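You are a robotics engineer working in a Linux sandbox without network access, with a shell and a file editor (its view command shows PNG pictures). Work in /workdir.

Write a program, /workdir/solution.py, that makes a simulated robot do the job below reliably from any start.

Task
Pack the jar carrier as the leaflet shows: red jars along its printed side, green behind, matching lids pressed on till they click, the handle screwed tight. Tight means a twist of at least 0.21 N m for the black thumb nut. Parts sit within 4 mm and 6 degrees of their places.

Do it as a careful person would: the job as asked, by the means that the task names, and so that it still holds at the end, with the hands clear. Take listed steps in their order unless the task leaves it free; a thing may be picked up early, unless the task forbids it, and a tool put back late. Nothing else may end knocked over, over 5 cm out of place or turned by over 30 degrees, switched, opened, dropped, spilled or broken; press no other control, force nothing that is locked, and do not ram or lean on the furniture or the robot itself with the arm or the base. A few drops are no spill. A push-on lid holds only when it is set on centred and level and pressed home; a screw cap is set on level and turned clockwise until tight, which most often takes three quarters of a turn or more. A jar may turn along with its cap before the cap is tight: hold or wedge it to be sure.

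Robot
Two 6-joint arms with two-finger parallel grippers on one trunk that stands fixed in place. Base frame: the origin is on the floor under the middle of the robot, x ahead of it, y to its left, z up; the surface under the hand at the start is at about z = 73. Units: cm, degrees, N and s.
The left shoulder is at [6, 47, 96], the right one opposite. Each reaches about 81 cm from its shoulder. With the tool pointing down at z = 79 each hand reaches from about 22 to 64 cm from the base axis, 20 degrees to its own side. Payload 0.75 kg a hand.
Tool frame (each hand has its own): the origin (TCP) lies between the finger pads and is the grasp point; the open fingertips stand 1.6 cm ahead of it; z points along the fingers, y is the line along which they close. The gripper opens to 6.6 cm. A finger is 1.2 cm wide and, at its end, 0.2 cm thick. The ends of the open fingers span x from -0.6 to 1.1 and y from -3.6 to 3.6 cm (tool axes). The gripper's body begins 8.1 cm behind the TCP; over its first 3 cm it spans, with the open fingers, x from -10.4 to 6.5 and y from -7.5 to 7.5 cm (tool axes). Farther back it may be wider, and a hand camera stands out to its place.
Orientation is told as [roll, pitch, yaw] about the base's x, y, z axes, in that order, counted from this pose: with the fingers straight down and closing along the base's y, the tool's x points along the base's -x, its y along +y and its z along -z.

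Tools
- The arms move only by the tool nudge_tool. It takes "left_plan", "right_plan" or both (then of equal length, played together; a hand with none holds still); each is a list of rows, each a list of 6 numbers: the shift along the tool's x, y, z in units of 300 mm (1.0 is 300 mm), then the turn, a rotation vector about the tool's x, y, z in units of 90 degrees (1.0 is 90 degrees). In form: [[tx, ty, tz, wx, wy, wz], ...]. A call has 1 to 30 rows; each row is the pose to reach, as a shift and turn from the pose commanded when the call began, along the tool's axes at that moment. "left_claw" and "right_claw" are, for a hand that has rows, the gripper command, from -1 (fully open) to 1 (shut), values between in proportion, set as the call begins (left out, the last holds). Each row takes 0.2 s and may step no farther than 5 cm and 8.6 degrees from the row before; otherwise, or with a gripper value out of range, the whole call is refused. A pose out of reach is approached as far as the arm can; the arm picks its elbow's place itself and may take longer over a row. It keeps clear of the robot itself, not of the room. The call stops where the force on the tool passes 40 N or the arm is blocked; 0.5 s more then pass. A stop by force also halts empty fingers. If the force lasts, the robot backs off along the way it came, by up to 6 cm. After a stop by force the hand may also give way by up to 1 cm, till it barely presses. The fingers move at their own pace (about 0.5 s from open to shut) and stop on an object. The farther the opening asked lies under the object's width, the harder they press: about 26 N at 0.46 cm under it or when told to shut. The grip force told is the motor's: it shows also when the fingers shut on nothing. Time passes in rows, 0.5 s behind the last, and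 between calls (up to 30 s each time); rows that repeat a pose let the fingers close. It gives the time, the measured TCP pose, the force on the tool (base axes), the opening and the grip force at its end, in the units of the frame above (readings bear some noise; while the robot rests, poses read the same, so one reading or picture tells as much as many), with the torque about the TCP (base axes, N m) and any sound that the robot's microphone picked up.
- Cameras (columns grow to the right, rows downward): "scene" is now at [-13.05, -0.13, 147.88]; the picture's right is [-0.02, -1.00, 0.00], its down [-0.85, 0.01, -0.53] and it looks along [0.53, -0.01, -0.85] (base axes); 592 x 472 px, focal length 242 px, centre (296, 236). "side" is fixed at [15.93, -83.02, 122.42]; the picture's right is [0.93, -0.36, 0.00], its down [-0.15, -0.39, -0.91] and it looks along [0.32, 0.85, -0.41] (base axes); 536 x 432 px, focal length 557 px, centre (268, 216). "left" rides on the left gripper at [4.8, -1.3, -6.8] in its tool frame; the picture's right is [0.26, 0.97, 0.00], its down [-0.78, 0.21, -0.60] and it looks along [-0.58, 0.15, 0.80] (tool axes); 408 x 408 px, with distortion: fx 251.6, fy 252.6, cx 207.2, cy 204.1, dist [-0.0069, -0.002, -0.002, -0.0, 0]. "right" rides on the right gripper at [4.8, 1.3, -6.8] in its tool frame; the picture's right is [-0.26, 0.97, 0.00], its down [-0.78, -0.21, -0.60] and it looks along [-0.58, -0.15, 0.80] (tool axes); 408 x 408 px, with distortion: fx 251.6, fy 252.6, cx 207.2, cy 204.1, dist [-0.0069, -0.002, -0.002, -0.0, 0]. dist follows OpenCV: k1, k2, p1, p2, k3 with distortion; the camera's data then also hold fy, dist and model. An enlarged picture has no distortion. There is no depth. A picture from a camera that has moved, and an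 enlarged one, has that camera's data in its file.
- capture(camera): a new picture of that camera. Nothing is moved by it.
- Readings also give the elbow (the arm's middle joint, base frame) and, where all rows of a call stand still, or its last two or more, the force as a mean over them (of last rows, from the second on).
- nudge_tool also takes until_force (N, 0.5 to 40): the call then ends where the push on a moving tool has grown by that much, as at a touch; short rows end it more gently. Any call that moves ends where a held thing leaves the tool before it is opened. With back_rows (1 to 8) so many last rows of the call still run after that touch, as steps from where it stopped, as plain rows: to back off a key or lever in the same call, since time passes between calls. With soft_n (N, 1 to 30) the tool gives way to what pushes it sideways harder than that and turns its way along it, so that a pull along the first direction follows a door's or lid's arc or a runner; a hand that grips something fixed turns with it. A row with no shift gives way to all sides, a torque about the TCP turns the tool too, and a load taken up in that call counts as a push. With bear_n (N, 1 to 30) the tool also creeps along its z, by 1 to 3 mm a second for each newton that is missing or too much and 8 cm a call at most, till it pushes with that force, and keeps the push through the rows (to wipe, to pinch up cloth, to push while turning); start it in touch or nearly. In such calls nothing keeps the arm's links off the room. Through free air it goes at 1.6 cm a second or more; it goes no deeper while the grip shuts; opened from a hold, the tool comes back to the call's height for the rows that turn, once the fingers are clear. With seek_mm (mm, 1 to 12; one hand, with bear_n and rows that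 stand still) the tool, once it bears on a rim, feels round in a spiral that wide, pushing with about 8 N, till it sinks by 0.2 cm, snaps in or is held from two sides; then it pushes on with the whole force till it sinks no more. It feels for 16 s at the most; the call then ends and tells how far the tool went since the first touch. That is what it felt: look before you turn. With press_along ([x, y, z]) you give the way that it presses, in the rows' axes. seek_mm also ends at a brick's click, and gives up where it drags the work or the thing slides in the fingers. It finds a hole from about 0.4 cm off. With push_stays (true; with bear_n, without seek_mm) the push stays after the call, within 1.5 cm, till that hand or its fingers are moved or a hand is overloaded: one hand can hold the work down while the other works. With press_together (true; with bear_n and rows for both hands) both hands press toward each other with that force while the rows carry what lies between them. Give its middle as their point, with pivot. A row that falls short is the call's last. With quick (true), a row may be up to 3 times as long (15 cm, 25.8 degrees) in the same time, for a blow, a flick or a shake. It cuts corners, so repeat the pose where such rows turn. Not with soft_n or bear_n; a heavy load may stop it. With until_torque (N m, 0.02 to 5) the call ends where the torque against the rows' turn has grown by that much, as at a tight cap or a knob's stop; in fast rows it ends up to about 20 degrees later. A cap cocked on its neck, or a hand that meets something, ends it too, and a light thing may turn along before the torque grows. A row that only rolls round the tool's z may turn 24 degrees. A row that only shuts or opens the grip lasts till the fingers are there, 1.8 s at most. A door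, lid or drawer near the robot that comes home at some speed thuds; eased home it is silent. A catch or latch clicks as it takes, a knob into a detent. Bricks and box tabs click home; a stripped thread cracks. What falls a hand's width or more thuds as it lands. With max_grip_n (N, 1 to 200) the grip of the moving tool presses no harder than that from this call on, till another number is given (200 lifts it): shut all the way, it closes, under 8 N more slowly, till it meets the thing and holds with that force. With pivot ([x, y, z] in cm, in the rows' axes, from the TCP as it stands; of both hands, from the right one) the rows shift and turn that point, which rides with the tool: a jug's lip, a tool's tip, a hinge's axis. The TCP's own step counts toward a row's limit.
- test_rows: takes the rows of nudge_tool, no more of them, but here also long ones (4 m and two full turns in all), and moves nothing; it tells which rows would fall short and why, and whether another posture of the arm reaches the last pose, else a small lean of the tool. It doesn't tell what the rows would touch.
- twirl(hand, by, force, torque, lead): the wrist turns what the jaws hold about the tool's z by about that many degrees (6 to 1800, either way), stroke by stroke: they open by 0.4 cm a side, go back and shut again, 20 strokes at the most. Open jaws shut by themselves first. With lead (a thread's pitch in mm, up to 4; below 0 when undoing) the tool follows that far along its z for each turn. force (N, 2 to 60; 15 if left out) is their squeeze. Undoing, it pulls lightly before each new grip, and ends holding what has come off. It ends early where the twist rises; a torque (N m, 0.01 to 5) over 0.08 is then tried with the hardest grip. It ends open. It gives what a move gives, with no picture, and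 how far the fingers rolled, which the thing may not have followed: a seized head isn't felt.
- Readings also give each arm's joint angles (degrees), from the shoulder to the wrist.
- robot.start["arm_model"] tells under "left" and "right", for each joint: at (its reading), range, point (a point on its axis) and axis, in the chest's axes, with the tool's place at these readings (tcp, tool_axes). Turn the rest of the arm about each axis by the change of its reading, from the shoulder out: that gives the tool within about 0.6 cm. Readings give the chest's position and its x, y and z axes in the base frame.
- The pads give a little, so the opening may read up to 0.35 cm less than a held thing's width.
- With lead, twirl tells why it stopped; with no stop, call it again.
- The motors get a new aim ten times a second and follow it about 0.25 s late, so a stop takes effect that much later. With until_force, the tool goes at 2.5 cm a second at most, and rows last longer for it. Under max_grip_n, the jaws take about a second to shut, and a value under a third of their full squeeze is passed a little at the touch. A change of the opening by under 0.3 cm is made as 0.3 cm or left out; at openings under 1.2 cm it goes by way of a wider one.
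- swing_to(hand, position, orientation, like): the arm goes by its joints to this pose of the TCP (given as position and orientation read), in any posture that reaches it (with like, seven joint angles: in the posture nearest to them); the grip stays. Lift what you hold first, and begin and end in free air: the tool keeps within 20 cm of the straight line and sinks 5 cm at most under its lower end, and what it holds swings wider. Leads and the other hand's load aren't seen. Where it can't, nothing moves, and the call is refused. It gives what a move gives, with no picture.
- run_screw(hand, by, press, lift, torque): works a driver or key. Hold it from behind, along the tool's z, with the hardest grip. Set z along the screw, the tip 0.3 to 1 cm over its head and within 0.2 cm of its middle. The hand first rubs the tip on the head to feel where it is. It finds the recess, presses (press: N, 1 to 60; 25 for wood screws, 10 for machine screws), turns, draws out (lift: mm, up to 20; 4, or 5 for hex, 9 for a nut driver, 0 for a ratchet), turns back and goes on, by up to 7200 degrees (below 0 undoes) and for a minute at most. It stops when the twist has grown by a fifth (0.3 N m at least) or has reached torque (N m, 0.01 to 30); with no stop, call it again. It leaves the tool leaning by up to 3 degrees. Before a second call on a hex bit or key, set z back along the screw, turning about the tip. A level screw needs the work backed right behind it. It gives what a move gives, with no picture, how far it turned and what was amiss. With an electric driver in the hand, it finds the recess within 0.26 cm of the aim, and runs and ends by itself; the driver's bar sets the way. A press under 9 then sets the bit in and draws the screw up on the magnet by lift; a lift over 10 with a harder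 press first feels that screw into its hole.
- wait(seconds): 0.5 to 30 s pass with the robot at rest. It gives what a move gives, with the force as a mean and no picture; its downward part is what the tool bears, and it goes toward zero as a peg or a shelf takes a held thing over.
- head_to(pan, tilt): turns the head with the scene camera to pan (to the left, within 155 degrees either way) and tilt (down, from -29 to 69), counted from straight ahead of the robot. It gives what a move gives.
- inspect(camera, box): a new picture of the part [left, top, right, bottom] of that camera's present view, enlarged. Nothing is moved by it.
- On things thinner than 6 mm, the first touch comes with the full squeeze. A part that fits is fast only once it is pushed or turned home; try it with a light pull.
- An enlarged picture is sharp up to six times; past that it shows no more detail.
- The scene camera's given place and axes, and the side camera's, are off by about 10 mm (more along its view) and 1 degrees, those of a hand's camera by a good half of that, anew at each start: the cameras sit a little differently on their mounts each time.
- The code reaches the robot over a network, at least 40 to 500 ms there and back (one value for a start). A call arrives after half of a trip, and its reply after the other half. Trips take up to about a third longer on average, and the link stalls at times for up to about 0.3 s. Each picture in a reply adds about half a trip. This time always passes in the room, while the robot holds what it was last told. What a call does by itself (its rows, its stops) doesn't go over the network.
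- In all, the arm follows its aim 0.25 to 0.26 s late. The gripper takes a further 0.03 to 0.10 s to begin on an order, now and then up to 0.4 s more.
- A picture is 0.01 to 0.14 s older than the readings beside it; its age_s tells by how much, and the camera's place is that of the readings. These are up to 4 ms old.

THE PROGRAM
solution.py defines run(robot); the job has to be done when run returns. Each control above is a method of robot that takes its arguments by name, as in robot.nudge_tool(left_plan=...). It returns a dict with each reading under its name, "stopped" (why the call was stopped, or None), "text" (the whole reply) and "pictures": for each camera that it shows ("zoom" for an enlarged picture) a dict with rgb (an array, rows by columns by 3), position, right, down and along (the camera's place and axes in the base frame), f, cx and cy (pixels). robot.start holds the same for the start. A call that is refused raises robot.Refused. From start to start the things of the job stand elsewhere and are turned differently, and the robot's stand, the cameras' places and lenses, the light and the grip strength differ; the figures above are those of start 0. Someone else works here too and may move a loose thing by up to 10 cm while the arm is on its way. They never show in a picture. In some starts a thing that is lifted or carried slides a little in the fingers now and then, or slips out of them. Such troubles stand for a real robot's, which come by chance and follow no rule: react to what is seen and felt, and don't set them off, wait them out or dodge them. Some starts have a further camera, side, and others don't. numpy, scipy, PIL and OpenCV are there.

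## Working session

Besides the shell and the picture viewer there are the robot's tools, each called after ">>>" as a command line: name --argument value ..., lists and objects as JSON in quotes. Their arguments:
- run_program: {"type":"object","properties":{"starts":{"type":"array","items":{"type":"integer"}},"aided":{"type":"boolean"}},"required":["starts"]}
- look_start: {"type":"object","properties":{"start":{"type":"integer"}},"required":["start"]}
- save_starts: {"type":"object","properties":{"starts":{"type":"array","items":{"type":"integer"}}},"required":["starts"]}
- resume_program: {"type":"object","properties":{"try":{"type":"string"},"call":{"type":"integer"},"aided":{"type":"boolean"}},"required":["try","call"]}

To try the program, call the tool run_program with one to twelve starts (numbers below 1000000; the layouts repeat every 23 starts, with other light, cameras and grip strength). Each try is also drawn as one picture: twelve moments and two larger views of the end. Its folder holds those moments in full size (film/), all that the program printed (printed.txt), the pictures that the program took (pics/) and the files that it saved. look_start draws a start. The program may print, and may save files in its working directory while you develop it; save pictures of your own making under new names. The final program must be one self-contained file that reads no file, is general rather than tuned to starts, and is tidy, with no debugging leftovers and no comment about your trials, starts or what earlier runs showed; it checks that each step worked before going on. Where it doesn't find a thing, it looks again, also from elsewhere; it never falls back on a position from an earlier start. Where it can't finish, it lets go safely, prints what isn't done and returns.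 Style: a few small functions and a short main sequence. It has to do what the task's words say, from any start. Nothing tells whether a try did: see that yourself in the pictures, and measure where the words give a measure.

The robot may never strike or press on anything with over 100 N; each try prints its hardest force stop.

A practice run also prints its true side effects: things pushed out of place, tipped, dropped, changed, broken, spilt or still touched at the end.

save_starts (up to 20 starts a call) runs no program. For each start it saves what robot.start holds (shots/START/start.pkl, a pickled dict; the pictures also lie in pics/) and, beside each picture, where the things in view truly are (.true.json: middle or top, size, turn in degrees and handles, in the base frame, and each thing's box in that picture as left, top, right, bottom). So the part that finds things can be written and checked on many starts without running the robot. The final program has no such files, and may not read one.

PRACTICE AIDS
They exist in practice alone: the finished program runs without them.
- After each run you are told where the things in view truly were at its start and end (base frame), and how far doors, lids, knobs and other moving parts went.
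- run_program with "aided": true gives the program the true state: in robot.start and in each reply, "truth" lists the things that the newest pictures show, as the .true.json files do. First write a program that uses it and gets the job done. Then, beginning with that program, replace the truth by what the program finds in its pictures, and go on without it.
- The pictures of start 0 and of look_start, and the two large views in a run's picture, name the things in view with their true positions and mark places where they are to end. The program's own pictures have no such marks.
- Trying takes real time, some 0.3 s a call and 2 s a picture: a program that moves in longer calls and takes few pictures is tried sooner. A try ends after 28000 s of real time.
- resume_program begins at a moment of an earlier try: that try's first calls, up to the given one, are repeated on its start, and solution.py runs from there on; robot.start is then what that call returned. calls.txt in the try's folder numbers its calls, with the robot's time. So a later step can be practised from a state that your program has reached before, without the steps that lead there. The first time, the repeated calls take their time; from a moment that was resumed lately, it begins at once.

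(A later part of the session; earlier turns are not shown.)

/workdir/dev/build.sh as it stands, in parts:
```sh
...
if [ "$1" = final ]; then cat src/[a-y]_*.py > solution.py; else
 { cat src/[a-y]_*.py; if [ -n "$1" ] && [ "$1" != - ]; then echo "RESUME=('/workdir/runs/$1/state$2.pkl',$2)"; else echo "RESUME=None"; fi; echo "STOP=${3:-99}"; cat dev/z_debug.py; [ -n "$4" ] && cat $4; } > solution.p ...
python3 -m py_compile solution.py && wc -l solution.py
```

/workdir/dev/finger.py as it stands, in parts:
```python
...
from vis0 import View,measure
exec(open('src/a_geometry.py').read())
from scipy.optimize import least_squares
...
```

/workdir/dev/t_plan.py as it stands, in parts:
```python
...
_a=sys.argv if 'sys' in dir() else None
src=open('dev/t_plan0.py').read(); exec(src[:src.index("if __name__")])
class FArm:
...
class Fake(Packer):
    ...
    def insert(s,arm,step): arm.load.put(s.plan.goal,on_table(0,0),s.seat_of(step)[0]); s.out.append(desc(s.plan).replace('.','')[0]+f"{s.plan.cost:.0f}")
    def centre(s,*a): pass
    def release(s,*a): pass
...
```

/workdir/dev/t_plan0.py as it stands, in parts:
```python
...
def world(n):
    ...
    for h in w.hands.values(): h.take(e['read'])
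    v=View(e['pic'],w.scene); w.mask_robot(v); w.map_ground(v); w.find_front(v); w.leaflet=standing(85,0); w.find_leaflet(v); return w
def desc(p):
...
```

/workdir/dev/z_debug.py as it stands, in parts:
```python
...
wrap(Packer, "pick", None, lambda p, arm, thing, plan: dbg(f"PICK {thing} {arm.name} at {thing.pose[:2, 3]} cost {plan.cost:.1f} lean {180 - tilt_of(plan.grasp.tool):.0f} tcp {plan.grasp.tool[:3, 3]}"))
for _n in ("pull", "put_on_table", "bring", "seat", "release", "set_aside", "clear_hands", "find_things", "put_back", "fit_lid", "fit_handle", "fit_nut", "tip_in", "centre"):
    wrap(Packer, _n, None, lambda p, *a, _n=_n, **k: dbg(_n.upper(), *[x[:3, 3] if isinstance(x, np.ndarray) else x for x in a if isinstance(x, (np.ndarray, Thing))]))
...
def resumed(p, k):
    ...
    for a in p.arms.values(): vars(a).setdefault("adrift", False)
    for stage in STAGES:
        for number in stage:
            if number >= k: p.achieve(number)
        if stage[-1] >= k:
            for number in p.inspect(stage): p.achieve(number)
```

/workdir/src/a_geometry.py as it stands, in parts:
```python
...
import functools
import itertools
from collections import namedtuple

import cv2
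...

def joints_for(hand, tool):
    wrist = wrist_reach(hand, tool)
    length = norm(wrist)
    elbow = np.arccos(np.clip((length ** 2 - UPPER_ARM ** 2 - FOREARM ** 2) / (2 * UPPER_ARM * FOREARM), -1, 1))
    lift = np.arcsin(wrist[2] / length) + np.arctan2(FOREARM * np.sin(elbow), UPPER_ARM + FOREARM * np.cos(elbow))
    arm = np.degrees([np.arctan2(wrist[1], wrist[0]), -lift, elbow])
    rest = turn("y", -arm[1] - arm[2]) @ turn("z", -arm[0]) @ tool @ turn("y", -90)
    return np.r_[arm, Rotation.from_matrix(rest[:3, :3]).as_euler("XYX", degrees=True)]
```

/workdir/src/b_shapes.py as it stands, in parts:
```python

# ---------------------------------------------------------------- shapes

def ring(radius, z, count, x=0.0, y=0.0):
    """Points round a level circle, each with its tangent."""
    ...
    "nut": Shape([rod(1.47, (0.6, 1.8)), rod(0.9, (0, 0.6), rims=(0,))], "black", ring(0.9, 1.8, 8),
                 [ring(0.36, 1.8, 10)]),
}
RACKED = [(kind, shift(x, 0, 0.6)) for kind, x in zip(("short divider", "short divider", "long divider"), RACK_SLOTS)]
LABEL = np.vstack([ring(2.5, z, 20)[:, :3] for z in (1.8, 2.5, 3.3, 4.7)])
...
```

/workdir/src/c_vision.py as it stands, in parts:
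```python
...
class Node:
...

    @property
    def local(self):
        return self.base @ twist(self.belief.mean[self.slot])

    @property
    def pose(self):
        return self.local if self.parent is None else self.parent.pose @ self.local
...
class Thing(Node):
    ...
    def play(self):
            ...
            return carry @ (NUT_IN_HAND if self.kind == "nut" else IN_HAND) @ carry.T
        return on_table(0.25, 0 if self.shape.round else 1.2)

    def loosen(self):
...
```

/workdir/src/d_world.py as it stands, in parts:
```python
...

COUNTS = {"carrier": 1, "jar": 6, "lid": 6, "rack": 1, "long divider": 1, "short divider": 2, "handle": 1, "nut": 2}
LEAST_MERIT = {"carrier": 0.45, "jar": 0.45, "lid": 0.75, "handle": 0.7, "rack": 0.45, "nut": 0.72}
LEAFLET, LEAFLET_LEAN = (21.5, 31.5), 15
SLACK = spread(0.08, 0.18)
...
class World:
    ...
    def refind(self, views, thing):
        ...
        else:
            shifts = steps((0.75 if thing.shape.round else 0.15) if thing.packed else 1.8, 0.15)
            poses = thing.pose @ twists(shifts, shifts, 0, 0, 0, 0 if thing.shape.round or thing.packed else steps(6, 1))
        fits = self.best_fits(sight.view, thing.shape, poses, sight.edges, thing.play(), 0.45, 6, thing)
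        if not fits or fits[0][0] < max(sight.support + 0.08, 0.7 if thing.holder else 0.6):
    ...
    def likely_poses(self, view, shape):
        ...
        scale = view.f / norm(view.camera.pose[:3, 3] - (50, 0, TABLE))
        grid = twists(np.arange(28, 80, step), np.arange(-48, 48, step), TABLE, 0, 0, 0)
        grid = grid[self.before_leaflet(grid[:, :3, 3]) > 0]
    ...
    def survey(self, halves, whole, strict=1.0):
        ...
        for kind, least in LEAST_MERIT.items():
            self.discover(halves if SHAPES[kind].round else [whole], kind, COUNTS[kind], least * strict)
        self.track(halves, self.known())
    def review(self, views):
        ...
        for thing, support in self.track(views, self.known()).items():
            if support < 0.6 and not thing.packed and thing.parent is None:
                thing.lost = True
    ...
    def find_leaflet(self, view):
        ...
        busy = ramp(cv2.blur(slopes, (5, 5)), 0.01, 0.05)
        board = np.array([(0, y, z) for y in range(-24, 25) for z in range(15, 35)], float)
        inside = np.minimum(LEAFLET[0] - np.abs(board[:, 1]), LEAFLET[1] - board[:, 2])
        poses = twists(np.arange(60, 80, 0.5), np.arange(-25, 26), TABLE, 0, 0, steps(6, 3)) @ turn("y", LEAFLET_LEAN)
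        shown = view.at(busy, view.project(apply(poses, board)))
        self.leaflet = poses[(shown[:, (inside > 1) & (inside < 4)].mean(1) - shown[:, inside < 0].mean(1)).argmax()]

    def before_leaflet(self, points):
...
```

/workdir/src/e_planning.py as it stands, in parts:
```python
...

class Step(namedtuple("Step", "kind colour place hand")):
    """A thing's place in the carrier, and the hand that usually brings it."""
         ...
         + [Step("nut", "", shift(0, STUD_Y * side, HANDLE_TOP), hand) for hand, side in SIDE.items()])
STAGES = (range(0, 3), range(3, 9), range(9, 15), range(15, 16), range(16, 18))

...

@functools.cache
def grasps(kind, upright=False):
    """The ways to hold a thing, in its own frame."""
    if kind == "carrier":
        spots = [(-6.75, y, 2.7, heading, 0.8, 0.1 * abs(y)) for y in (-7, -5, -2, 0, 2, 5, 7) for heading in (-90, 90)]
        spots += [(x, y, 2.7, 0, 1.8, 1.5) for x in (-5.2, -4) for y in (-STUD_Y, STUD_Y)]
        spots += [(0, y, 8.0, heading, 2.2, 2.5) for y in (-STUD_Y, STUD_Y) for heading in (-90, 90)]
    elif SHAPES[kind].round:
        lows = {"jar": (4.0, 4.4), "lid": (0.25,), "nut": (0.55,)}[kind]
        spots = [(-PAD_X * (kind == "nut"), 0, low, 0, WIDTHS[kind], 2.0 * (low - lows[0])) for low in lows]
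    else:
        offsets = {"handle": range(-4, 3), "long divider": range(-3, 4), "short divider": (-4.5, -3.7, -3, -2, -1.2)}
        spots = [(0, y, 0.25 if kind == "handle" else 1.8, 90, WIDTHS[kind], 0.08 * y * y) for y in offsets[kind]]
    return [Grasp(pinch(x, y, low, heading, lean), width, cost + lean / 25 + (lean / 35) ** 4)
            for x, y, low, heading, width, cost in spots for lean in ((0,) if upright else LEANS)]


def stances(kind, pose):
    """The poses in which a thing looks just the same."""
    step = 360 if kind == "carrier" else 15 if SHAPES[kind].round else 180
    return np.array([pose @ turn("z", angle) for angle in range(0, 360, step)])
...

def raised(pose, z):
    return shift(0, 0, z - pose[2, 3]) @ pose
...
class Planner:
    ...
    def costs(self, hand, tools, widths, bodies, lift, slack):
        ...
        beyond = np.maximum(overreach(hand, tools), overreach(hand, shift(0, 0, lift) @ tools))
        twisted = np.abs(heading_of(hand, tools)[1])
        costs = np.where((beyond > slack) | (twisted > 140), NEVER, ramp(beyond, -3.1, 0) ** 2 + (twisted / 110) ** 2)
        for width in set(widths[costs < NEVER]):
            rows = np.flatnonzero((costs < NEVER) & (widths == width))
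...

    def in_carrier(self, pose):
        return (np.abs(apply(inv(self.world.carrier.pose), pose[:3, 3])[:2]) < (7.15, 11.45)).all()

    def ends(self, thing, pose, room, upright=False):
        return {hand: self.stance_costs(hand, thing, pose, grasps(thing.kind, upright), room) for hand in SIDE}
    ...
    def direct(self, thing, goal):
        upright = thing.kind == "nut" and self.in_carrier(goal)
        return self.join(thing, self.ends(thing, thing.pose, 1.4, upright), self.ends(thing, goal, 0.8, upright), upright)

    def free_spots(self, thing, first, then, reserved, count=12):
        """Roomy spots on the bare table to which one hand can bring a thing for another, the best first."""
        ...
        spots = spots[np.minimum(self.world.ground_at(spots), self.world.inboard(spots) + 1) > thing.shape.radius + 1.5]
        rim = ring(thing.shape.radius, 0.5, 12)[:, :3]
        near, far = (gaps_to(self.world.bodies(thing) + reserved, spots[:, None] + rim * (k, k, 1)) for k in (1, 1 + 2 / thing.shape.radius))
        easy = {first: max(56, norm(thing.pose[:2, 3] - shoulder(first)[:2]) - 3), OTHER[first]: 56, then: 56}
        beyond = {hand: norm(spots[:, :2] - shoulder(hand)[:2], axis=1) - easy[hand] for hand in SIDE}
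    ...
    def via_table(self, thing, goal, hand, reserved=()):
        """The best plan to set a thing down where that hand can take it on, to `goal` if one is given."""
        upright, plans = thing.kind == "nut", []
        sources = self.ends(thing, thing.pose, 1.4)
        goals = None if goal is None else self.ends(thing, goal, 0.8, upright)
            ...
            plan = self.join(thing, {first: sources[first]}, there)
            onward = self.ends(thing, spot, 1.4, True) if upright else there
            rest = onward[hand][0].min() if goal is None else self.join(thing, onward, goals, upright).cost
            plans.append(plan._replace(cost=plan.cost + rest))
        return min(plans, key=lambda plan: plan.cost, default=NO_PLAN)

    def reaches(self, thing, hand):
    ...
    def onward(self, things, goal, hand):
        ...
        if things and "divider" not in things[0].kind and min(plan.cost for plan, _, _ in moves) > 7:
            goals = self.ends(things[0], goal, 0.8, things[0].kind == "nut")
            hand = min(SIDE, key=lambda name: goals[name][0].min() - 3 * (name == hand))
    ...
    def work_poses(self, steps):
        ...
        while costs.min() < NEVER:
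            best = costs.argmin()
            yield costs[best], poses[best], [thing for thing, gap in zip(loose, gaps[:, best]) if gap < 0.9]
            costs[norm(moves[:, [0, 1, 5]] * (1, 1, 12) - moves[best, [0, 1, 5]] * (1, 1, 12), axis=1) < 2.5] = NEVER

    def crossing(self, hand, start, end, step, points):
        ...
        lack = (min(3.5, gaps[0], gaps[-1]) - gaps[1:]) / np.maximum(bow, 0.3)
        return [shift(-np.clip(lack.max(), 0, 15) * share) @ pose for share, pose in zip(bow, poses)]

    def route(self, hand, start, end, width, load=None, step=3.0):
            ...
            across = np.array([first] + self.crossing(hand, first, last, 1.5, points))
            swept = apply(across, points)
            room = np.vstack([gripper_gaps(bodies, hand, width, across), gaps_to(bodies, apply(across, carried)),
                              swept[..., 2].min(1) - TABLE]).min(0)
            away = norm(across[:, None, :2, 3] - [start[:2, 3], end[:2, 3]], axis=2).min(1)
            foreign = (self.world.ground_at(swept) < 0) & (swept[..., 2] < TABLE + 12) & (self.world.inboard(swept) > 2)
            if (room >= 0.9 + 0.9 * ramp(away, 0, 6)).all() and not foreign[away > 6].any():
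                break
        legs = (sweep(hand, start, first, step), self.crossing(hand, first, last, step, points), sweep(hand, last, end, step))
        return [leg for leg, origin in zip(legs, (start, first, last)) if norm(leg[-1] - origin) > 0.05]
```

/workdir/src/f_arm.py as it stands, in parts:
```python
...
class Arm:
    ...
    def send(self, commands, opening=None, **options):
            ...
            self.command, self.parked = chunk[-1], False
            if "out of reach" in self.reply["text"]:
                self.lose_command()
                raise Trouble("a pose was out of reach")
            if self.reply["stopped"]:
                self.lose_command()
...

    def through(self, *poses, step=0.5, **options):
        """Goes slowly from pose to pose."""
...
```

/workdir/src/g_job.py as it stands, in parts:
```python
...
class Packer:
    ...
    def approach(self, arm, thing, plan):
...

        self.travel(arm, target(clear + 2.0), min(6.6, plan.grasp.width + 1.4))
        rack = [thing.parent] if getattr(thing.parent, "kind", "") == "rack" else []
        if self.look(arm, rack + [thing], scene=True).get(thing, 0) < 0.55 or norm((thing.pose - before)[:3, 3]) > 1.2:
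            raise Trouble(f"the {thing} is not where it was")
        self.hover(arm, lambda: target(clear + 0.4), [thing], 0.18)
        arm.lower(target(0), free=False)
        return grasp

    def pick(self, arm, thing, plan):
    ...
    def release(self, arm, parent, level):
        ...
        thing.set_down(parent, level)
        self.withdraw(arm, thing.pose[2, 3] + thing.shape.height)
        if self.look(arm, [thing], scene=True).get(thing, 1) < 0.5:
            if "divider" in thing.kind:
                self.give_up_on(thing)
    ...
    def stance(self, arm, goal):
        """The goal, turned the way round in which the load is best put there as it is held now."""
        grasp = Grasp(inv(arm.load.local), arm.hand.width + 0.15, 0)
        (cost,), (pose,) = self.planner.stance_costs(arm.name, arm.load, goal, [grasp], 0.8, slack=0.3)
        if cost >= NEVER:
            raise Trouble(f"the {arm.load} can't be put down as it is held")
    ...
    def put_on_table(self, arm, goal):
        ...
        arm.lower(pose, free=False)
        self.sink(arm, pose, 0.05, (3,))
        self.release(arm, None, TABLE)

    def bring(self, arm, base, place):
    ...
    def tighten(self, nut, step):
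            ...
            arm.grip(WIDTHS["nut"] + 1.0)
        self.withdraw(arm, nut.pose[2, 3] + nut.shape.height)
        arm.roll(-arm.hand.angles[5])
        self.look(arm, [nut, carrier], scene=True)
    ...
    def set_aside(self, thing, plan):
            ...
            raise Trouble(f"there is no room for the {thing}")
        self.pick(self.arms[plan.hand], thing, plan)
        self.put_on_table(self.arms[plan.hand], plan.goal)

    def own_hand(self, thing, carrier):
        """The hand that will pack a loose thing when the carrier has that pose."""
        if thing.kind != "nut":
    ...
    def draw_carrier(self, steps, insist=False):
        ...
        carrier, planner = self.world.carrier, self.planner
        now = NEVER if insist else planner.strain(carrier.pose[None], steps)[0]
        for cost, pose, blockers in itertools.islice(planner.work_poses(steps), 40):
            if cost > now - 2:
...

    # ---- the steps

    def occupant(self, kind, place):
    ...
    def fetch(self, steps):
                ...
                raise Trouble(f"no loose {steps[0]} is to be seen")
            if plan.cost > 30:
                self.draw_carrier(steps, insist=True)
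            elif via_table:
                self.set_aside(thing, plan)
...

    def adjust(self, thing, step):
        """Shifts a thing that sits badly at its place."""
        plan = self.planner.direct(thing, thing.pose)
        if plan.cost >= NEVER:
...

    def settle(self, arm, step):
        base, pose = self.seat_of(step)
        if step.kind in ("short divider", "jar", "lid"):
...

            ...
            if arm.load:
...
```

```bash
cd /workdir; export OMP_NUM_THREADS=1 OPENBLAS_NUM_THREADS=1; cp -r src /tmp/src_021; cat > /tmp/e.py <<'E'
exec(open('dev/sub.py').read())
between('src/a_geometry.py','def joints_for(hand, tool):','\n\n# ---------------------------------------------------------------- shapes' if 0 else None,'''def joints_for(hand, tool):
    """The joint angles for one tool pose or a stack of them."""
    x, y, z = wrist_reach(hand, tool).T
    length, swing = norm([x, y, z], axis=0), np.arctan2(y, x)
    elbow = np.arccos(np.clip((length ** 2 - UPPER_ARM ** 2 - FOREARM ** 2) / (2 * UPPER_ARM * FOREARM), -1, 1))
    lift = np.arcsin(z / length) + np.arctan2(FOREARM * np.sin(elbow), UPPER_ARM + FOREARM * np.cos(elbow))
    forearm = Rotation.from_euler("ZY", np.transpose([swing, elbow - lift]))
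    wrist = forearm.inv() * Rotation.from_matrix((tool @ turn("y", -90))[..., :3, :3])
    return np.degrees(np.concatenate([np.transpose([swing, -lift, elbow]), wrist.as_euler("XYX")], -1))


def wrist_ease(hand, tool):
    """By how many degrees the wrist stays clear of its joints' ends and of lying straight, where it locks."""
    swivel, bend, roll = np.abs(joints_for(hand, tool)[..., 3:]).T
    return np.min([(120 - swivel) / 2, bend - 14, 120 - bend, 165 - roll], 0)
''')
sub('src/b_shapes.py','''                 [ring(0.36, 1.8, 10)]),
''','''                 [ring(0.36, 1.8, 10)]),
    "pot": Shape([rod(5.5, (0, 9.4))], "green", [(-5, y, z) for y in (-2, 0, 2) for z in (1, 4, 7)]),
''')
sub('src/c_vision.py','''        return on_table(0.25, 0 if self.shape.round else 1.2)
''','''        if self.packed and "divider" in self.kind:
            return on_table(0.08, 2.0 if self.kind == "short divider" else 0.3)
        return on_table(0.25, 0 if self.shape.round else 1.2)
''')
sub('src/d_world.py','''COUNTS = {"carrier": 1, "jar": 6, "lid": 6, "rack": 1, "long divider": 1, "short divider": 2, "handle": 1, "nut": 2}
LEAST_MERIT = {"carrier": 0.45, "jar": 0.45, "lid": 0.75, "handle": 0.7, "rack": 0.45, "nut": 0.72}
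''','''COUNTS = {"carrier": 1, "long divider": 1, "short divider": 2, "jar": 6, "lid": 6, "handle": 1, "nut": 2}
LEAST_MERIT = {"carrier": 0.45, "pot": 0.3, "jar": 0.45, "lid": 0.75, "handle": 0.7, "rack": 0.45, "nut": 0.72}
''','''            shifts = steps((0.75 if thing.shape.round else 0.15) if thing.packed else 1.8, 0.15)
            poses = thing.pose @ twists(shifts, shifts, 0, 0, 0, 0 if thing.shape.round or thing.packed else steps(6, 1))
''','''            reach, skew = (0.75 * thing.shape.round, 12 * (thing.kind == "short divider")) if thing.packed else (1.8, 6)
            shifts = steps(reach, 0.15)
            poses = thing.pose @ twists(shifts, shifts, 0, 0, 0, 0 if thing.shape.round else steps(skew, 1))
''','''np.arange(-48, 48, step), TABLE''','''np.arange(-58, 48, step), TABLE''',
'''kind, COUNTS[kind], least * strict)''','''kind, COUNTS.get(kind, 1), least * strict)''',
'''        board = np.array([(0, y, z) for y in range(-24, 25) for z in range(15, 35)], float)
        inside = np.minimum(LEAFLET[0] - np.abs(board[:, 1]), LEAFLET[1] - board[:, 2])
''','''        board = np.array([(0, y, z) for y in range(-24, 25) for z in range(15, 35)], float)
        inside = np.minimum(LEAFLET[0] - np.abs(board[:, 1]), LEAFLET[1] - board[:, 2])
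        printed, around = board[(inside > 1) & (inside < 4)], board[inside < 0]
''','''        shown = view.at(busy, view.project(apply(poses, board)))
        self.leaflet = poses[(shown[:, (inside > 1) & (inside < 4)].mean(1) - shown[:, inside < 0].mean(1)).argmax()]
''','''        scores = [[view.at(busy, view.project(apply(chunk, points))).mean(1) for points in (printed, around)]
                  for chunk in np.array_split(poses, 30)]
        self.leaflet = poses[np.subtract(*np.hstack(scores)).argmax()]
''','''            if support < 0.6 and not thing.packed and thing.parent is None:''','''            if support < 0.6 and not thing.packed and thing.parent is None and thing.kind != "pot":''')
sub('src/e_planning.py','''        twisted = np.abs(heading_of(hand, tools)[1])
        costs = np.where((beyond > slack) | (twisted > 140), NEVER, ramp(beyond, -3.1, 0) ** 2 + (twisted / 110) ** 2)
''','''        twisted, ease = np.abs(heading_of(hand, tools)[1]), wrist_ease(hand, tools)
        costs = ramp(beyond, -3.1, 0) ** 2 + (twisted / 110) ** 2 + 2 * ramp(-ease, -10, 0)
        costs[(beyond > slack) | (twisted > 140) | (ease < -15 * slack)] = NEVER
''','''def raised(pose, z):''','''def eased(hand, tool):
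    """The same pose, stood up about the TCP as far as it takes to keep the wrist from locking."""
    x, y, _ = wrist_reach(hand, tool)
    tips = twists_from(np.radians(np.arange(0, 40, 2))[:, None] * (0, 0, 0, -y, x, 0) / np.hypot(x, y))
    tools = frame(tool[:3, 3]) @ tips @ frame(rotation=tool[:3, :3])
    return tools[wrist_ease(hand, tools).clip(None, -2).argmax()]


def raised(pose, z):''','''        rim = ring(thing.shape.radius, 0.5, 12)[:, :3]
        near, far = (gaps_to(self.world.bodies(thing) + reserved, spots[:, None] + rim * (k, k, 1)) for k in (1, 1 + 2 / thing.shape.radius))
''','''        discs = (np.vstack([ring(radius, 0.5, 12)[:, :3], (0, 0, 0.5)]) for radius in thing.shape.radius + np.array([0, 2]))
        near, far = (gaps_to(self.world.bodies(thing) + reserved, spots[:, None] + disc) for disc in discs)
''','''        return [shift(-np.clip(lack.max(), 0, 15) * share) @ pose for share, pose in zip(bow, poses)]
''','''        return [eased(hand, shift(-np.clip(lack.max(), 0, 15) * share) @ pose) for share, pose in zip(bow, poses[:-1])] + [end]
''','''            swept = apply(across, points)
            room = np.vstack([gripper_gaps(bodies, hand, width, across), gaps_to(bodies, apply(across, carried)),
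                              swept[..., 2].min(1) - TABLE]).min(0)
            away = norm(across[:, None, :2, 3] - [start[:2, 3], end[:2, 3]], axis=2).min(1)
''','''            away = norm(across[:, None, :2, 3] - [start[:2, 3], end[:2, 3]], axis=2).min(1)
            across[:, 2, 3] -= (0.5 if load else 2.5) * ramp(away, 1, 7)
            swept = apply(across, points)
            room = np.vstack([gripper_gaps(bodies, hand, width, across), gaps_to(bodies, apply(across, carried)),
                              swept[..., 2].min(1) - TABLE]).min(0)
''')
sub('src/f_arm.py','''            if "out of reach" in self.reply["text"]:
                self.lose_command()
                raise Trouble("a pose was out of reach")
''','''            self.adrift |= "out of reach" in self.reply["text"]
            if re.search(rf"out of reach[^(]*\\b{len(chunk)} \\(", self.reply["text"]):
                self.lose_command()
                raise Trouble("a pose was out of reach")
''')
sub('src/a_geometry.py','import itertools\n','import itertools\nimport re\n')
sub('src/g_job.py','''        self.travel(arm, target(clear + 2.0), min(6.6, plan.grasp.width + 1.4))
        rack = [thing.parent] if getattr(thing.parent, "kind", "") == "rack" else []
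        if self.look(arm, rack + [thing], scene=True).get(thing, 0) < 0.55 or norm((thing.pose - before)[:3, 3]) > 1.2:
            raise Trouble(f"the {thing} is not where it was")
        self.hover(arm, lambda: target(clear + 0.4), [thing], 0.18)
        arm.lower(target(0), free=False)
        return grasp
''','''        towering = max((jar.top - thing.top for jar in self.world.known("jar") if norm((jar.pose - before)[:2, 3]) < 9), default=0)
        self.travel(arm, target(clear + 2.0 + max(0, towering)), min(6.6, plan.grasp.width + 1.4))
        rack = [thing.parent] if getattr(thing.parent, "kind", "") == "rack" else []
        support = [value for other, value in self.look(arm, rack + [thing], scene=True).items() if thing in other.chain()]
        if max(support, default=0) < 0.55 or norm((thing.pose - before)[:3, 3]) > 1.2:
            raise Trouble(f"the {thing} is not where it was")
        self.hover(arm, lambda: target(clear + 0.4), [thing], 0.18)
        arm.lower(target(0), free=False)
        if arm.pose[2, 3] - target(0)[2, 3] > 1.0:
            raise Trouble(f"the fingers did not get round the {thing}")
        return grasp
''','''        self.withdraw(arm, thing.pose[2, 3] + thing.shape.height)
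        if self.look(arm, [thing], scene=True).get(thing, 1) < 0.5:
''','''        self.withdraw(arm, thing.top)
        beside = self.world.known("short divider") if thing.packed and thing.kind in ("jar", "lid") else []
        if self.look(arm, [thing] + beside, scene=True).get(thing, 1) < 0.5:
''','''        self.withdraw(arm, nut.pose[2, 3] + nut.shape.height)
''','''        self.withdraw(arm, nut.top)
''','''        self.sink(arm, pose, 0.05, (3,))
        self.release(arm, None, TABLE)
''','''        if self.sink(arm, pose, 0.05, (3,)) > 0.7:
            raise Trouble(f"the {arm.load} met something on the table")
        self.release(arm, None, TABLE)
''','''    def settle(self, arm, step):
''','''    def straighten(self, divider, step):
        """Pushes a skewed short divider straight with the front jar that it leans toward."""
        x, y = (inv(self.world.carrier.pose) @ divider.pose)[:2, 1]
        side = -np.sign(x * y)
        cell = np.array([-CELL_X, step.place[1, 3] + side * CELL_X])
        pushers = [other for other in STEPS if norm(other.place[:2, 3] - cell) < 1 and self.fault(other) < 2]
        if not pushers:
            return self.adjust(divider, step)
        self.adjust(self.occupant(pushers[-1].kind, pushers[-1].place), pushers[-1], shift(0, -0.55 * side))

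    def settle(self, arm, step):
''','''    def adjust(self, thing, step):
        """Shifts a thing that sits badly at its place."""
''','''    def adjust(self, thing, step, detour=None):
        """Shifts a thing that sits at its place to the middle of it."""
''','''        self.pick(self.arms[plan.hand], thing, plan)
        self.settle(self.arms[plan.hand], step)
''','''        self.pick(self.arms[plan.hand], thing, plan)
        if detour is not None:
            self.centre(self.arms[plan.hand], detour @ step.place)
        self.settle(self.arms[plan.hand], step)
''','''        if thing and "divider" in step.kind and self.fault(step) > 1.5:
            thing.packed = False
        if not thing or not thing.packed:
            self.place(steps)
''','''        if thing and "divider" in step.kind and self.fault(step) > 1.5 and self.fault(STEPS[3]) > 2:
            thing.packed = False
        if not thing or not thing.packed:
            self.place(steps)
        elif step.kind == "short divider":
            self.straighten(thing, step)
''','''                if number in (0, 1, 3) or stopped and self.fault(step) > 2:
''','''                if (number in (0, 1, 3) or stopped) and self.fault(step) > 2.5:
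''','''            for number in packer.inspect(stage):
''','''            for number in packer.inspect(range(stage.stop) if stage.stop <= 15 else stage):
''','''        if parent is None:
            return self.put_on_table(arm, pose)
''','''        if parent is None:
            return self.put_on_table(arm, pose)
''','''    def clear_hands(self):
        """Empties both hands and parks them."""
        for arm in self.arms.values():
            if arm.load and arm.holds(arm.load.kind) and not arm.load.packed:
                with contextlib.suppress(Trouble):
                    self.put_back(arm)
''','''    def put_anywhere(self, arm):
        for spot in self.planner.free_spots(arm.load, arm.name, arm.name, []):
            if self.planner.as_held(arm.load, spot)[0] < 20:
                return self.put_on_table(arm, spot)

    def clear_hands(self):
        """Empties both hands and parks them."""
        for arm in self.arms.values():
            for put in (self.put_back, self.put_anywhere):
                if arm.load and arm.holds(arm.load.kind) and not arm.load.packed:
                    with contextlib.suppress(Trouble):
                        put(arm)
''','''        grasp = Grasp(inv(arm.load.local), arm.hand.width + 0.15, 0)
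        (cost,), (pose,) = self.planner.stance_costs(arm.name, arm.load, goal, [grasp], 0.8, slack=0.3)
''','''        cost, pose = self.planner.as_held(arm.load, goal)
''')
sub('src/e_planning.py','''    def in_carrier(self, pose):''','''    def as_held(self, thing, goal):
        """The cost of the best stance at the goal for a thing that a hand holds, and that stance."""
        grasp = Grasp(inv(thing.local), thing.holder.width + 0.15, 0)
        (cost,), (pose,) = self.stance_costs(thing.holder.name, thing, goal, [grasp], 0.8, slack=0.3)
        return cost, pose

    def in_carrier(self, pose):''')
sub('src/c_vision.py','''    @property
    def body(self):''','''    @property
    def top(self):
        return apply(self.pose, self.shape.corners)[:, 2].max()

    @property
    def body(self):''')
sub('dev/z_debug.py','p.inspect(stage): p.achieve','p.inspect(range(stage.stop) if stage.stop <= 15 else stage): p.achieve','"put_back", "fit_lid"','"put_back", "put_anywhere", "straighten", "fit_lid"')
E
python3 /tmp/e.py; cat dev/t_survey.py; cat > dev/t_pot.py <<'E'
exec(open('dev/tools.py').read())
import resource
for n in map(int,sys.argv[1:]):
    L,w,V=load(n); t0=time.time(); w.level_camera(V[:2]); w.find_leaflet(V[2]); w.survey(V[:2],V[2]); p=w.known('pot')
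    m=[(s.support,w.stands_out(s.view,s.node.shape,s.node.pose)) for v in V[:2] for s in w.sights(v) if s.node in p]
    print(n,w.lacking(),p and p[0].pose[:2,3].round(1),np.round(m,2).tolist(),w.leaflet[:2,3],round(time.time()-t0),'s',resource.getrusage(0).ru_maxrss//1000,'MB',flush=True)
E
dev/par.sh dev/t_pot.py
```

```text
exec(open('dev/tools.py').read())
if __name__=='__main__':
  for n in map(int,sys.argv[1:]):
    L,w,V=load(n); t0=time.time()
    w.level_camera(V[:2]); w.survey(V[:2],V[2])
    print(n,len(w.known()),errs(w,L['start']['truth']),round(time.time()-t0,1),'s',end=' | ')
    cv2.imwrite(f'/tmp/det{n}.png',overlay(V[2],w)[120:380,:,::-1])
    pickle.dump(w,open(f'/tmp/w{n}.pkl','wb'))
    sup=w.update(V[:2]); print(*[f'{k[:5]} {min([sup.get(t,0) for t in w.known(k)]+[1]):.2f}' for k in COUNTS])
0 [] [ 65.4 -47.6] [[.0, .0]] [66.5 -4. ] 12 s 238 MB
1 [] [ 64.5 -42.5] [[.0, .0]] [66.  3.] 11 s 252 MB
2 [] [ 65.9 -44.4] [[.0, .0]] [66.5  2. ] 11 s 254 MB
3 [] [ 64.6 -52.4] [[.0, .0]] [ 65.5 -11. ] 10 s 255 MB
4 [] [ 63.1 -47.8] [[.0, .0]] [65.5 -2. ] 10 s 256 MB
5 [] [ 69.4 -35.6] [[.0, .0]] [69.5  4. ] 10 s 261 MB
6 [] [ 66.5 -46.2] [[.0, .0]] [66.  .] 11 s 261 MB
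7 [] [ 63.8 -48.7] [[.0, .0]] [65.  3.] 10 s 261 MB
8 [] [ 65.1 -51.3] [[.0, .0]] [ 66.5 -13. ] 11 s 261 MB
9 [] [ 65.9 -42.3] [[.0, .0]] [66.5  7. ] 12 s 261 MB
10 [] [ 63.7 -46.9] [[.0, .0]] [65. -4.] 11 s 234 MB
11 [] [ 64.  -36.1] [[.0, .0]] [66.5  6. ] 10 s 252 MB
12 [] [ 67.8 -40.9] [[.0, .0]] [69.  2.] 12 s 268 MB
13 [] [ 65.2 -36.2] [[.0, .0]] [66.5  9. ] 11 s 268 MB
14 [] [ 65.4 -46.5] [[.0, .0]] [66.5 -3. ] 10 s 268 MB
15 [] [ 64.6 -37.5] [[.0, .0]] [66.  7.] 10 s 268 MB
16 [] [ 65.8 -44.6] [[.0, .0]] [66.5  . ] 11 s 268 MB
17 [] [ 63.7 -45.5] [[.0, .0]] [64. -6.] 10 s 268 MB
18 [] [ 65.1 -48.7] [[.0, .0]] [67. -3.] 11 s 268 MB
19 [] [ 65.3 -45.2] [[.0, .0]] [65.5  6. ] 11 s 268 MB
```

```bash
cd /workdir; export OMP_NUM_THREADS=1 OPENBLAS_NUM_THREADS=1; cat > /tmp/e.py <<'E'
exec(open('dev/sub.py').read())
sub('src/g_job.py','packer.inspect(range(stage.stop) if stage.stop <= 15 else stage)','packer.inspect(sorted({*SHORTS, *stage}))')
sub('src/e_planning.py','STAGES = (','SHORTS = (1, 2)\nSTAGES = (')
sub('dev/z_debug.py','p.inspect(range(stage.stop) if stage.stop <= 15 else stage)','p.inspect(sorted({*SHORTS, *stage}))')
sub('dev/t_plan0.py',"    v=View(e['pic'],w.scene); w.mask_robot(v); w.map_ground(v); w.find_front(v); w.leaflet=standing(85,0); w.find_leaflet(v); return w","    v=View(e['pic'],w.scene); w.mask_robot(v); w.leaflet=standing(85,0); w.find_leaflet(v)\n    H=[View(e['pic'],w.scene) for e in L['log'] if e['tag']=='half']; [w.mask_robot(h) for h in H]; w.discover(H,'pot',1,.3); w.map_ground(v); w.find_front(v); return w")
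E
python3 /tmp/e.py; ls /tmp/wh*.pkl | wc -l; dev/build.sh - 0 99; python3 dev/smoke.py 9 2>&1 | tail -5; dev/par.sh dev/t_plan.py
```

```text
20
2256 solution.py
The carrier is packed.
calls 488 sim 482.0 real 50
Still running in the background as job /tmp/bash_jobs.1000/643e174dc92b (pid 8907).
```

```bash
cd /workdir; cat /tmp/o1 /tmp/o2 | sed 's/\b0\././g' | cut -c1-330; ps aux | grep t_plan | head -3
```

```text
0 [nut>60,-32 r0.2/0] [nut>34,27 l0.4/0] [lid>37,-18 r1.6/0] <C 54,-1,-0>41,-1,-0 r3.1/0> r4 r5 r5 l4 l3 l4 l3 l3 l4 r1 r3 r7 r2 r1 r2 l6 l1 r1 22 s
1 [nut>35,21 l0.4/8] [nut>59,-25 r0.2/0] [lid>55,-18 r0.7/0] <C 57,3,-1>41,-1,-1 l3.3/8> r4 r5 r5 l4 l3 [jar>42,26 l9.7/38] l4 l3 l3 l5 r5 r4 r5 r2 r1 r2 l6 l1 r1 23 s
2 [nut>35,28 l0.5/0] [nut>56,-22 r0.3/0] [jar>43,26 l0.1/0] <C 55,0,-6>41,-1,-2 r3.3/8> r4 r5 r5 l4 l3 l4 l3 l3 l5 r2 r2 r3 r2 r1 r2 l6 l1 r1 20 s
3 [nut>36,18 l0.5/0] [nut>36,-16 r0.0/0] [jar>52,16 l0.4/0] [jar>39,14 l0.0/0] [jar>60,20 l0.5/8] <C 57,-6,-3>42,-1,-3 r2.9/0> r4 r5 r5 l4 l3 [jar>48,20 l10.4/38] l4 l3 l3 l4 r2 r4 r9 r2 r1 r2 l6 l1 [nut>49,-22 r1.9/15] r1 27 s
4 [nut>48,-24 r0.0/0] [jar>39,26 l0.0/0] <C 49,-0,6>41,-1,6 r2.6/0> r4 r5 r5 l4 l3 [jar>51,17 l7.6/33] l4 l3 l3 l6 r2 r4 r6 r2 r1 r3 l6 l1 r1 21 s
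5 [nut>56,-22 r2.4/15] [nut>40,35 l0.4/0] [lid>59,-12 r2.6/21] <C 59,8,-1>46,4,-1 l3.1/0> r7 <C 46,4,-1>46,3,-1 l2.2/0> r10 r4 l4 l3 [jar>48,36 l10.2/38] l4 l3 l3 l3 [lid>64,-24 r6.6/27] r4 r9 FAIL the green lid can't be brought to its place 788 s
6 [nut>37,-18 r0.0/0] [nut>34,29 l0.6/0] [jar>43,18 l0.1/0] <C 53,-1,-7>42,-1,-7 r2.9/0> r4 r6 r5 l4 l3 l4 l3 l3 l3 r3 r5 r7 r2 r1 r3 l6 l1 r5 29 s
10 [jar>42,17 l0.0/0] <C 54,-2,-2>41,-1,-2 r3.0/0> r4 r5 r5 l4 l3 l4 l3 l3 l4 r2 r3 r4 r2 r1 r3 l6 l3 [nut>54,-19 r4.6/33] r1 21 s
11 [jar>36,36 l0.0/0] [lid>57,-19 r1.7/8] <C 57,9,-2>41,8,-2 l2.6/0> r7 l9 r5 <C 41,8,-2>41,4,-2 l2.4/0> l3 l3 l8 l2 l3 l4 [lid>49,-20 r4.6/27] r2 r4 r4 r2 r2 r4 l5 l1 r1 25 s
12 [nut>58,-23 r0.6/8] [nut>33,19 l0.3/0] <C 52,4,3>41,0,3 l2.5/0> r4 r5 r4 l4 l3 l3 l3 l3 l4 r7 r5 r11 r2 r1 r2 l6 l1 r1 19 s
13 [jar>44,34 l0.0/0] <C 52,11,-0>41,8,-0 l2.3/0> r7 <C 41,8,-0>41,4,4 l2.2/0> r6 r5 l4 l3 l9 l3 l3 l5 r4 r8 FAIL the green lid can't be brought to its place 870 s
agent     8922  0.0  0.1   5260  4208 ?        S    Dec27   0:00 /bin/bash dev/par.sh dev/t_plan.py
```

```bash
cd /workdir; pkill -f t_plan.py; sleep 1; pkill -f t_plan.py; export OMP_NUM_THREADS=1 OPENBLAS_NUM_THREADS=1; cat > /tmp/t2.py <<'E'
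src=open('dev/t_plan0.py').read(); exec(src[:src.index("if __name__")])
for n in (5,13,19,15,11):
    w=world(n); P=Planner(w); pot=w.known('pot')[0]
    lid=max(w.known('lid'),key=lambda t:norm(t.pose[:2,3]-shoulder('right')[:2])-1.2*norm((t.pose-pot.pose)[:2,3])); print(n,lid.pose[:2,3],pot.pose[:2,3])
    for t in w.known('lid'):
        if t is not lid: t.lost=True
    if n not in (5,13): print(P.ends(lid,lid.pose,1.4)['right'][0].round(1)); continue
    for lean in (33,38,43,48,53,58):
        H=np.arange(-40,11,10); T=np.array([pinch(*lid.pose[:2,3],TABLE+.25,h,lean) for h in H])
        print(lean,'over',overreach('right',T).round(1),overreach('right',shift(0,0,3)@T).round(1),'gap',gripper_gaps([(pot.shape,pot.pose)],'right',6.6,T)[0].round(1),'c',P.costs('right',T,np.full(len(T),6.6),w.bodies(lid),3,0).round(0))
E
python3 /tmp/t2.py
```

```text
5 [ 72.868 -26.985] [ 70.357 -37.05 ]
33 over [5.8 4.1 2.6 1.4 0.6 0.1] [ 5.   3.3  1.8  0.6 -0.3 -0.7] gap [ 0.1 -0.4 -0.4 -0.4 -0.4 -0.4] c [1000. 1000. 1000. 1000. 1000. 1000.]
38 over [ 5.6  3.6  1.9  0.5 -0.4 -1. ] [ 4.6  2.6  0.9 -0.4 -1.4 -2. ] gap [ 0.5 -0.4 -0.4 -0.4 -0.4 -0.4] c [1000. 1000. 1000. 1000. 1001. 1001.]
43 over [ 5.5  3.3  1.4 -0.1 -1.3 -1.9] [ 4.4  2.2  0.3 -1.3 -2.4 -3. ] gap [ 0.9 -0.1 -0.4 -0.4 -0.4 -0.4] c [1000. 1000. 1000. 1003. 1001. 1002.]
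48 over [ 5.6  3.2  1.1 -0.6 -1.9 -2.6] [ 4.4  1.9 -0.2 -1.9 -3.2 -3.8] gap [ 1.3  0.3 -0.4 -0.4 -0.4 -0.4] c [1000. 1000. 1000. 1003. 1002. 1000.]
53 over [ 6.   3.4  1.  -0.8 -2.2 -3. ] [ 4.5  1.9 -0.4 -2.3 -3.7 -4.5] gap [ 1.3  0.6 -0.4 -0.4 -0.4 -0.4] c [1000. 1000. 1000. 2003. 2002. 1000.]
58 over [ 6.5  3.7  1.3 -0.8 -2.3 -3.1] [ 4.8  2.  -0.4 -2.5 -4.  -4.8] gap [ 1.3  1.  -0.1 -0.4 -0.4 -0.4] c [1000. 1000. 1000. 2003. 2002. 1000.]
13 [ 71.305 -22.308] [ 66.113 -35.405]
33 over [6.6 4.8 3.2 1.9 0.9 0.3] [ 5.7  3.9  2.4  1.   0.  -0.6] gap [ 2.   2.   1.2  0.5 -0.4 -0.4] c [1000. 1000. 1000. 1000. 1000. 1000.]
38 over [ 6.4  4.4  2.6  1.1 -0.1 -0.8] [ 5.5  3.4  1.6  0.1 -1.1 -1.8] gap [ 2.   2.   1.4  0.4 -0.4 -0.4] c [1000. 1000. 1000. 1000. 1001. 1001.]
43 over [ 6.5  4.2  2.2  0.5 -0.9 -1.7] [ 5.4  3.1  1.  -0.7 -2.  -2.8] gap [ 2.   2.   1.7  0.5 -0.4 -0.4] c [1000. 1000. 1000. 1000. 1001. 1001.]
48 over [ 6.7  4.2  1.9  0.  -1.4 -2.3] [ 5.4  2.9  0.7 -1.2 -2.7 -3.6] gap [ 2.   2.   2.   0.7 -0.4 -0.4] c [1000. 1000. 1000. 1000. 1001. 1002.]
53 over [ 7.1  4.4  2.  -0.1 -1.7 -2.7] [ 5.6  2.9  0.5 -1.6 -3.2 -4.2] gap [ 2.   2.   2.   1.  -0.4 -0.4] c [1000. 1000. 1000. 1001. 2001. 1000.]
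58 over [ 7.7  4.9  2.2 -0.  -1.7 -2.8] [ 6.   3.2  0.5 -1.7 -3.4 -4.5] gap [ 2.   2.   2.   1.3 -0.3 -0.4] c [1000. 1000. 1000. 1001. 2000. 1000.]
19 [ 69.68  -36.339] [ 64.959 -46.946]
[1000.  1000.  1000.  1000.  1000.  1000.     1.6    1.5    1.6]
15 [ 62.398 -24.196] [ 64.904 -36.36 ]
[1000.     1.4    0.6    0.3    0.3    0.2    0.2    0.2    0.7]
11 [ 64.296 -24.919] [ 65.984 -35.208]
[1000.  1000.  1000.     2.1    0.8    0.5    0.3    0.4    0.8]
```

```bash
cd /workdir; export OMP_NUM_THREADS=1 OPENBLAS_NUM_THREADS=1; cat > /tmp/e.py <<'E'
exec(open('dev/sub.py').read())
between('src/e_planning.py','@functools.cache\ndef grasps','def stances','''@functools.cache
def grasps(kind, style=""):
    """The ways to hold a thing, in its own frame. The style may ask for an "upright" tool, or one to "drag" with."""
    if style == "drag":
        spots = [(-1.0, y, SHAPES[kind].height, 0, 6.6, 0) for y in (-4.2, 4.2)]
    elif kind == "carrier":
        spots = [(-6.75, y, 2.7, heading, 0.8, 0.1 * abs(y)) for y in (-7, -5, -2, 0, 2, 5, 7) for heading in (-90, 90)]
        spots += [(x, y, 2.7, 0, 1.8, 1.5) for x in (-5.2, -4) for y in (-STUD_Y, STUD_Y)]
        spots += [(0, y, 8.0, heading, 2.2, 2.5) for y in (-STUD_Y, STUD_Y) for heading in (-90, 90)]
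    elif SHAPES[kind].round:
        lows = {"jar": (4.0, 4.4), "lid": (0.25,), "nut": (0.55,)}[kind]
        spots = [(-PAD_X * (kind == "nut"), 0, low, 0, WIDTHS[kind], 2.0 * (low - lows[0])) for low in lows]
    else:
        offsets = {"handle": range(-4, 3), "long divider": range(-3, 4), "short divider": (-4.5, -3.7, -3, -2, -1.2)}
        spots = [(0, y, 0.25 if kind == "handle" else 1.8, 90, WIDTHS[kind], 0.08 * y * y) for y in offsets[kind]]
    return [Grasp(pinch(x, y, low, heading, lean), width, cost + lean / 25 + (lean / 35) ** 4)
            for x, y, low, heading, width, cost in spots for lean in ((0,) if style == "upright" else LEANS)]


''')
between('src/e_planning.py','    def ends(self','    def free_spots','''    def ends(self, thing, pose, room, style=""):
        return {hand: self.stance_costs(hand, thing, pose, grasps(thing.kind, style), room) for hand in SIDE}

    def join(self, thing, sources, goals, style=""):
        """The best plan between a source and a goal, both as `ends` gives them."""
        options = grasps(thing.kind, style)
        return best(Plan(grasp.cost + sources[hand][0][k] + goals[hand][0][k], hand, grasp, sources[hand][1][k],
                         goals[hand][1][k]) for hand in sources for k, grasp in enumerate(options))

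    def direct(self, thing, goal):
        style = "upright" if thing.kind == "nut" and self.in_carrier(goal) else ""
        return self.join(thing, self.ends(thing, thing.pose, 1.4, style), self.ends(thing, goal, 0.8, style), style)

    def grip_cost(self, thing, pose):
        return min(costs.min() for costs, _ in self.ends(thing, pose, 1.4).values())

    def drag_plan(self, lid):
        """The best plan to draw a lid, by a fingertip on its top, to where it can be gripped."""
        plans, sources = [], self.ends(lid, lid.pose, 0, "drag")
        for goal in (shift(*offset) @ lid.pose for radius in (3, 5) for offset in ring(radius, 0, 12)[:, :3]):
            if gaps_to(self.world.bodies(lid), apply(goal, lid.shape.corners)[None]).min() > 0.6:
                plan = self.join(lid, sources, self.ends(lid, goal, 0, "drag"), "drag")
                plans.append(plan._replace(cost=plan.cost + 2 * self.grip_cost(lid, goal)))
        return best(plans)

''')
sub('src/e_planning.py','''        upright, plans = thing.kind == "nut", []
''','''        style, plans = "upright" * (thing.kind == "nut"), []
''','self.ends(thing, goal, 0.8, upright)\n        first','self.ends(thing, goal, 0.8, style)\n        first',
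'''self.ends(thing, spot, 1.4, True) if upright else there''','''self.ends(thing, spot, 1.4, style) if style else there''',
'''self.join(thing, onward, goals, upright).cost''','''self.join(thing, onward, goals, style).cost''',
'''        return min(plans, key=lambda plan: plan.cost, default=NO_PLAN)
''','''        return best(plans)
''','''goal, 0.8, things[0].kind == "nut")''','''goal, 0.8, "upright" * (things[0].kind == "nut"))''',
'''class Step(namedtuple''','''def best(plans):
    return min(plans, key=lambda plan: plan.cost, default=NO_PLAN)


class Step(namedtuple''','''            best = costs.argmin()
            yield costs[best], poses[best], [thing for thing, gap in zip(loose, gaps[:, best]) if gap < 0.9]
            costs[norm(moves[:, [0, 1, 5]] * (1, 1, 12) - moves[best, [0, 1, 5]] * (1, 1, 12), axis=1) < 2.5] = NEVER
''','''            k = costs.argmin()
            yield costs[k], poses[k], [thing for thing, gap in zip(loose, gaps[:, k]) if gap < 0.9]
            costs[norm((moves - moves[k]) * (1, 1, 0, 0, 0, 12), axis=1) < 2.5] = NEVER
''')
sub('src/f_arm.py','''    def through(self''','''    def drag(self, pose, force):
        self.send(self.commands_for(sweep(self.name, self.pose, within_reach(self.name, pose), 0.4), force))

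    def through(self''')
sub('src/g_job.py','''            if plan.cost > 30:
                self.draw_carrier(steps, insist=True)
''','''            if plan.cost > 14 and thing.kind == "lid" and self.planner.grip_cost(thing, thing.pose) > 5:
                self.drag_nearer(thing)
            elif plan.cost > 30:
                self.draw_carrier(steps, insist=True)
''','''    # ---- the steps
''','''    def drag_nearer(self, lid):
        plan = self.planner.drag_plan(lid)
        if plan.cost >= NEVER:
            raise Trouble(f"the {lid} is out of reach")
        arm = self.arms[plan.hand]
        self.approach(arm, lid, plan)
        arm.press(plan.source @ plan.grasp.tool, 5)
        arm.drag(plan.goal @ plan.grasp.tool, 5)
        lid.put(plan.goal, on_table(0.8, 0))
        arm.through(shift(0, 0, 3) @ arm.pose)
        if self.look(arm, [lid], scene=True).get(lid, 0) < 0.6:
            raise Trouble(f"the {lid} did not follow")

    # ---- the steps
''','''        now = NEVER if insist else planner.strain(carrier.pose[None], steps)[0]
''','''        if insist and all(planner.grip_cost(thing, thing.pose) >= NEVER for thing in self.loose(steps[0])) and steps[0].kind == "lid":
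            raise Trouble(f"no {steps[0]} is within reach")
        now = NEVER if insist else planner.strain(carrier.pose[None], steps)[0]
''' if 0 else '''        now = NEVER if insist else planner.strain(carrier.pose[None], steps)[0]
''')
sub('dev/t_plan.py','    def centre(s,*a)','''    def drag_nearer(s,lid):
        plan=s.planner.drag_plan(lid); s.out.append(f"[drag {lid.pose[:2,3].round()}>{plan.goal[:2,3].round()} {desc(plan)}]"); lid.put(plan.goal,on_table(0,0))
    def centre(s,*a)''')
sub('dev/z_debug.py','"straighten",','"straighten", "drag_nearer",')
E
python3 /tmp/e.py; (timeout 250 python3 dev/t_plan.py 5 19 15 > /tmp/o1 2>&1 & timeout 250 python3 dev/t_plan.py 13 14 16 17 > /tmp/o2 2>&1; wait); cat /tmp/o1 /tmp/o2 | sed 's/\b0\././g'
```

```text
5 [nut>56,-22 r2.4/15] [nut>40,35 l0.4/0] [lid>59,-12 r2.6/21] <C 59,8,-1>46,4,-1 l3.1/0> r7 <C 46,4,-1>46,3,-1 l2.2/0> r10 r4 l4 l3 [jar>48,36 l10.2/38] l4 l3 l3 l3 [lid>64,-24 r6.6/27] r4 r9 [drag [ 73. -27.]>[ 68. -27.] r12.3/33] r7 r2 r3 r4 l6 l1 r1 29 s
19 [nut>34,19 l0.4/8] [nut>48,-22 r0.0/0] [jar>36,27 l0.0/0] <C 53,-1,4>40,-1,4 r2.9/0> r4 r5 r5 l4 l3 l4 l3 l3 l4 r4 r3 r6 r2 r1 r3 l6 l1 r1 23 s
15 [nut>35,19 l0.1/0] [nut>34,8 l0.1/0] [jar>34,35 l0.0/0] [jar>36,2 l0.7/8] <C 56,8,1>45,18,1 l2.9/0> l6 l4 l4 l3 l3 l4 l2 l3 l5 [lid>36,1 r4.1/27] l2 [lid>36,1 r2.3/21] l1 [lid>36,1 r3.2/15] l2 r7 [lid>36,1 r1.3/0] l1 [lid>36,1 r2.2/0] l2 l5 l4 l6 35 s
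13 [jar>44,34 l0.0/0] <C 52,11,-0>41,8,-0 l2.3/0> r7 <C 41,8,-0>41,4,4 l2.2/0> r6 r5 l4 l3 l9 l3 l3 l5 r4 r8 [drag [ 71. -22.]>[ 67. -20.] r3.0/27] r5 r2 r2 r3 l6 l1 <C 41,4,4>41,7,4 r8.5/0> [nut>35,-9 l14.4/43] r2 48 s
14 [nut>34,16 l2.0/15] [nut>34,-31 r0.0/0] <C 58,-1,-5>41,-1,-5 r3.5/21> r4 r5 r5 l4 l3 l4 l3 l3 l5 r3 r3 r8 r2 r1 r3 l6 l1 r1 20 s
16 [nut>35,27 l0.3/0] [nut>36,-34 r0.1/0] <C 51,-1,9>42,-1,9 r2.8/8> r4 r5 r4 l4 l3 l4 l3 l3 l5 r3 r2 r6 r2 r1 r2 l6 l1 r1 20 s
17 [nut>36,-19 r0.0/0] [nut>36,16 l0.6/0] <C 53,-2,4>41,-1,4 r2.9/0> r4 r5 r5 l4 l3 [jar>42,23 l10.0/43] l4 l3 l3 l4 r5 r3 r10 r2 r1 r3 l6 l4 r1 23 s
```

```bash
cd /workdir; export OMP_NUM_THREADS=1 OPENBLAS_NUM_THREADS=1; cat > /tmp/e.py <<'E'
exec(open('dev/sub.py').read())
sub('dev/z_debug.py','''    for stage in STAGES:
        for number in stage:
            if number >= k''','''    if not p.world.known("pot"): p.clear_hands(); p.find_things(STEPS[k])
    for stage in STAGES:
        for number in stage:
            if number >= k''')
E
python3 /tmp/e.py; dev/build.sh - 0 99; python3 dev/smoke.py 9 2>&1 | tail -2; grep "STEP 11" runs/021_start13/log.txt; dev/build.sh 021_start13 11 12
```

```text
2293 solution.py
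The carrier is packed.
calls 488 sim 482.0 real 53
 412  680.9 STEP 11 green lid
2293 solution.py
```

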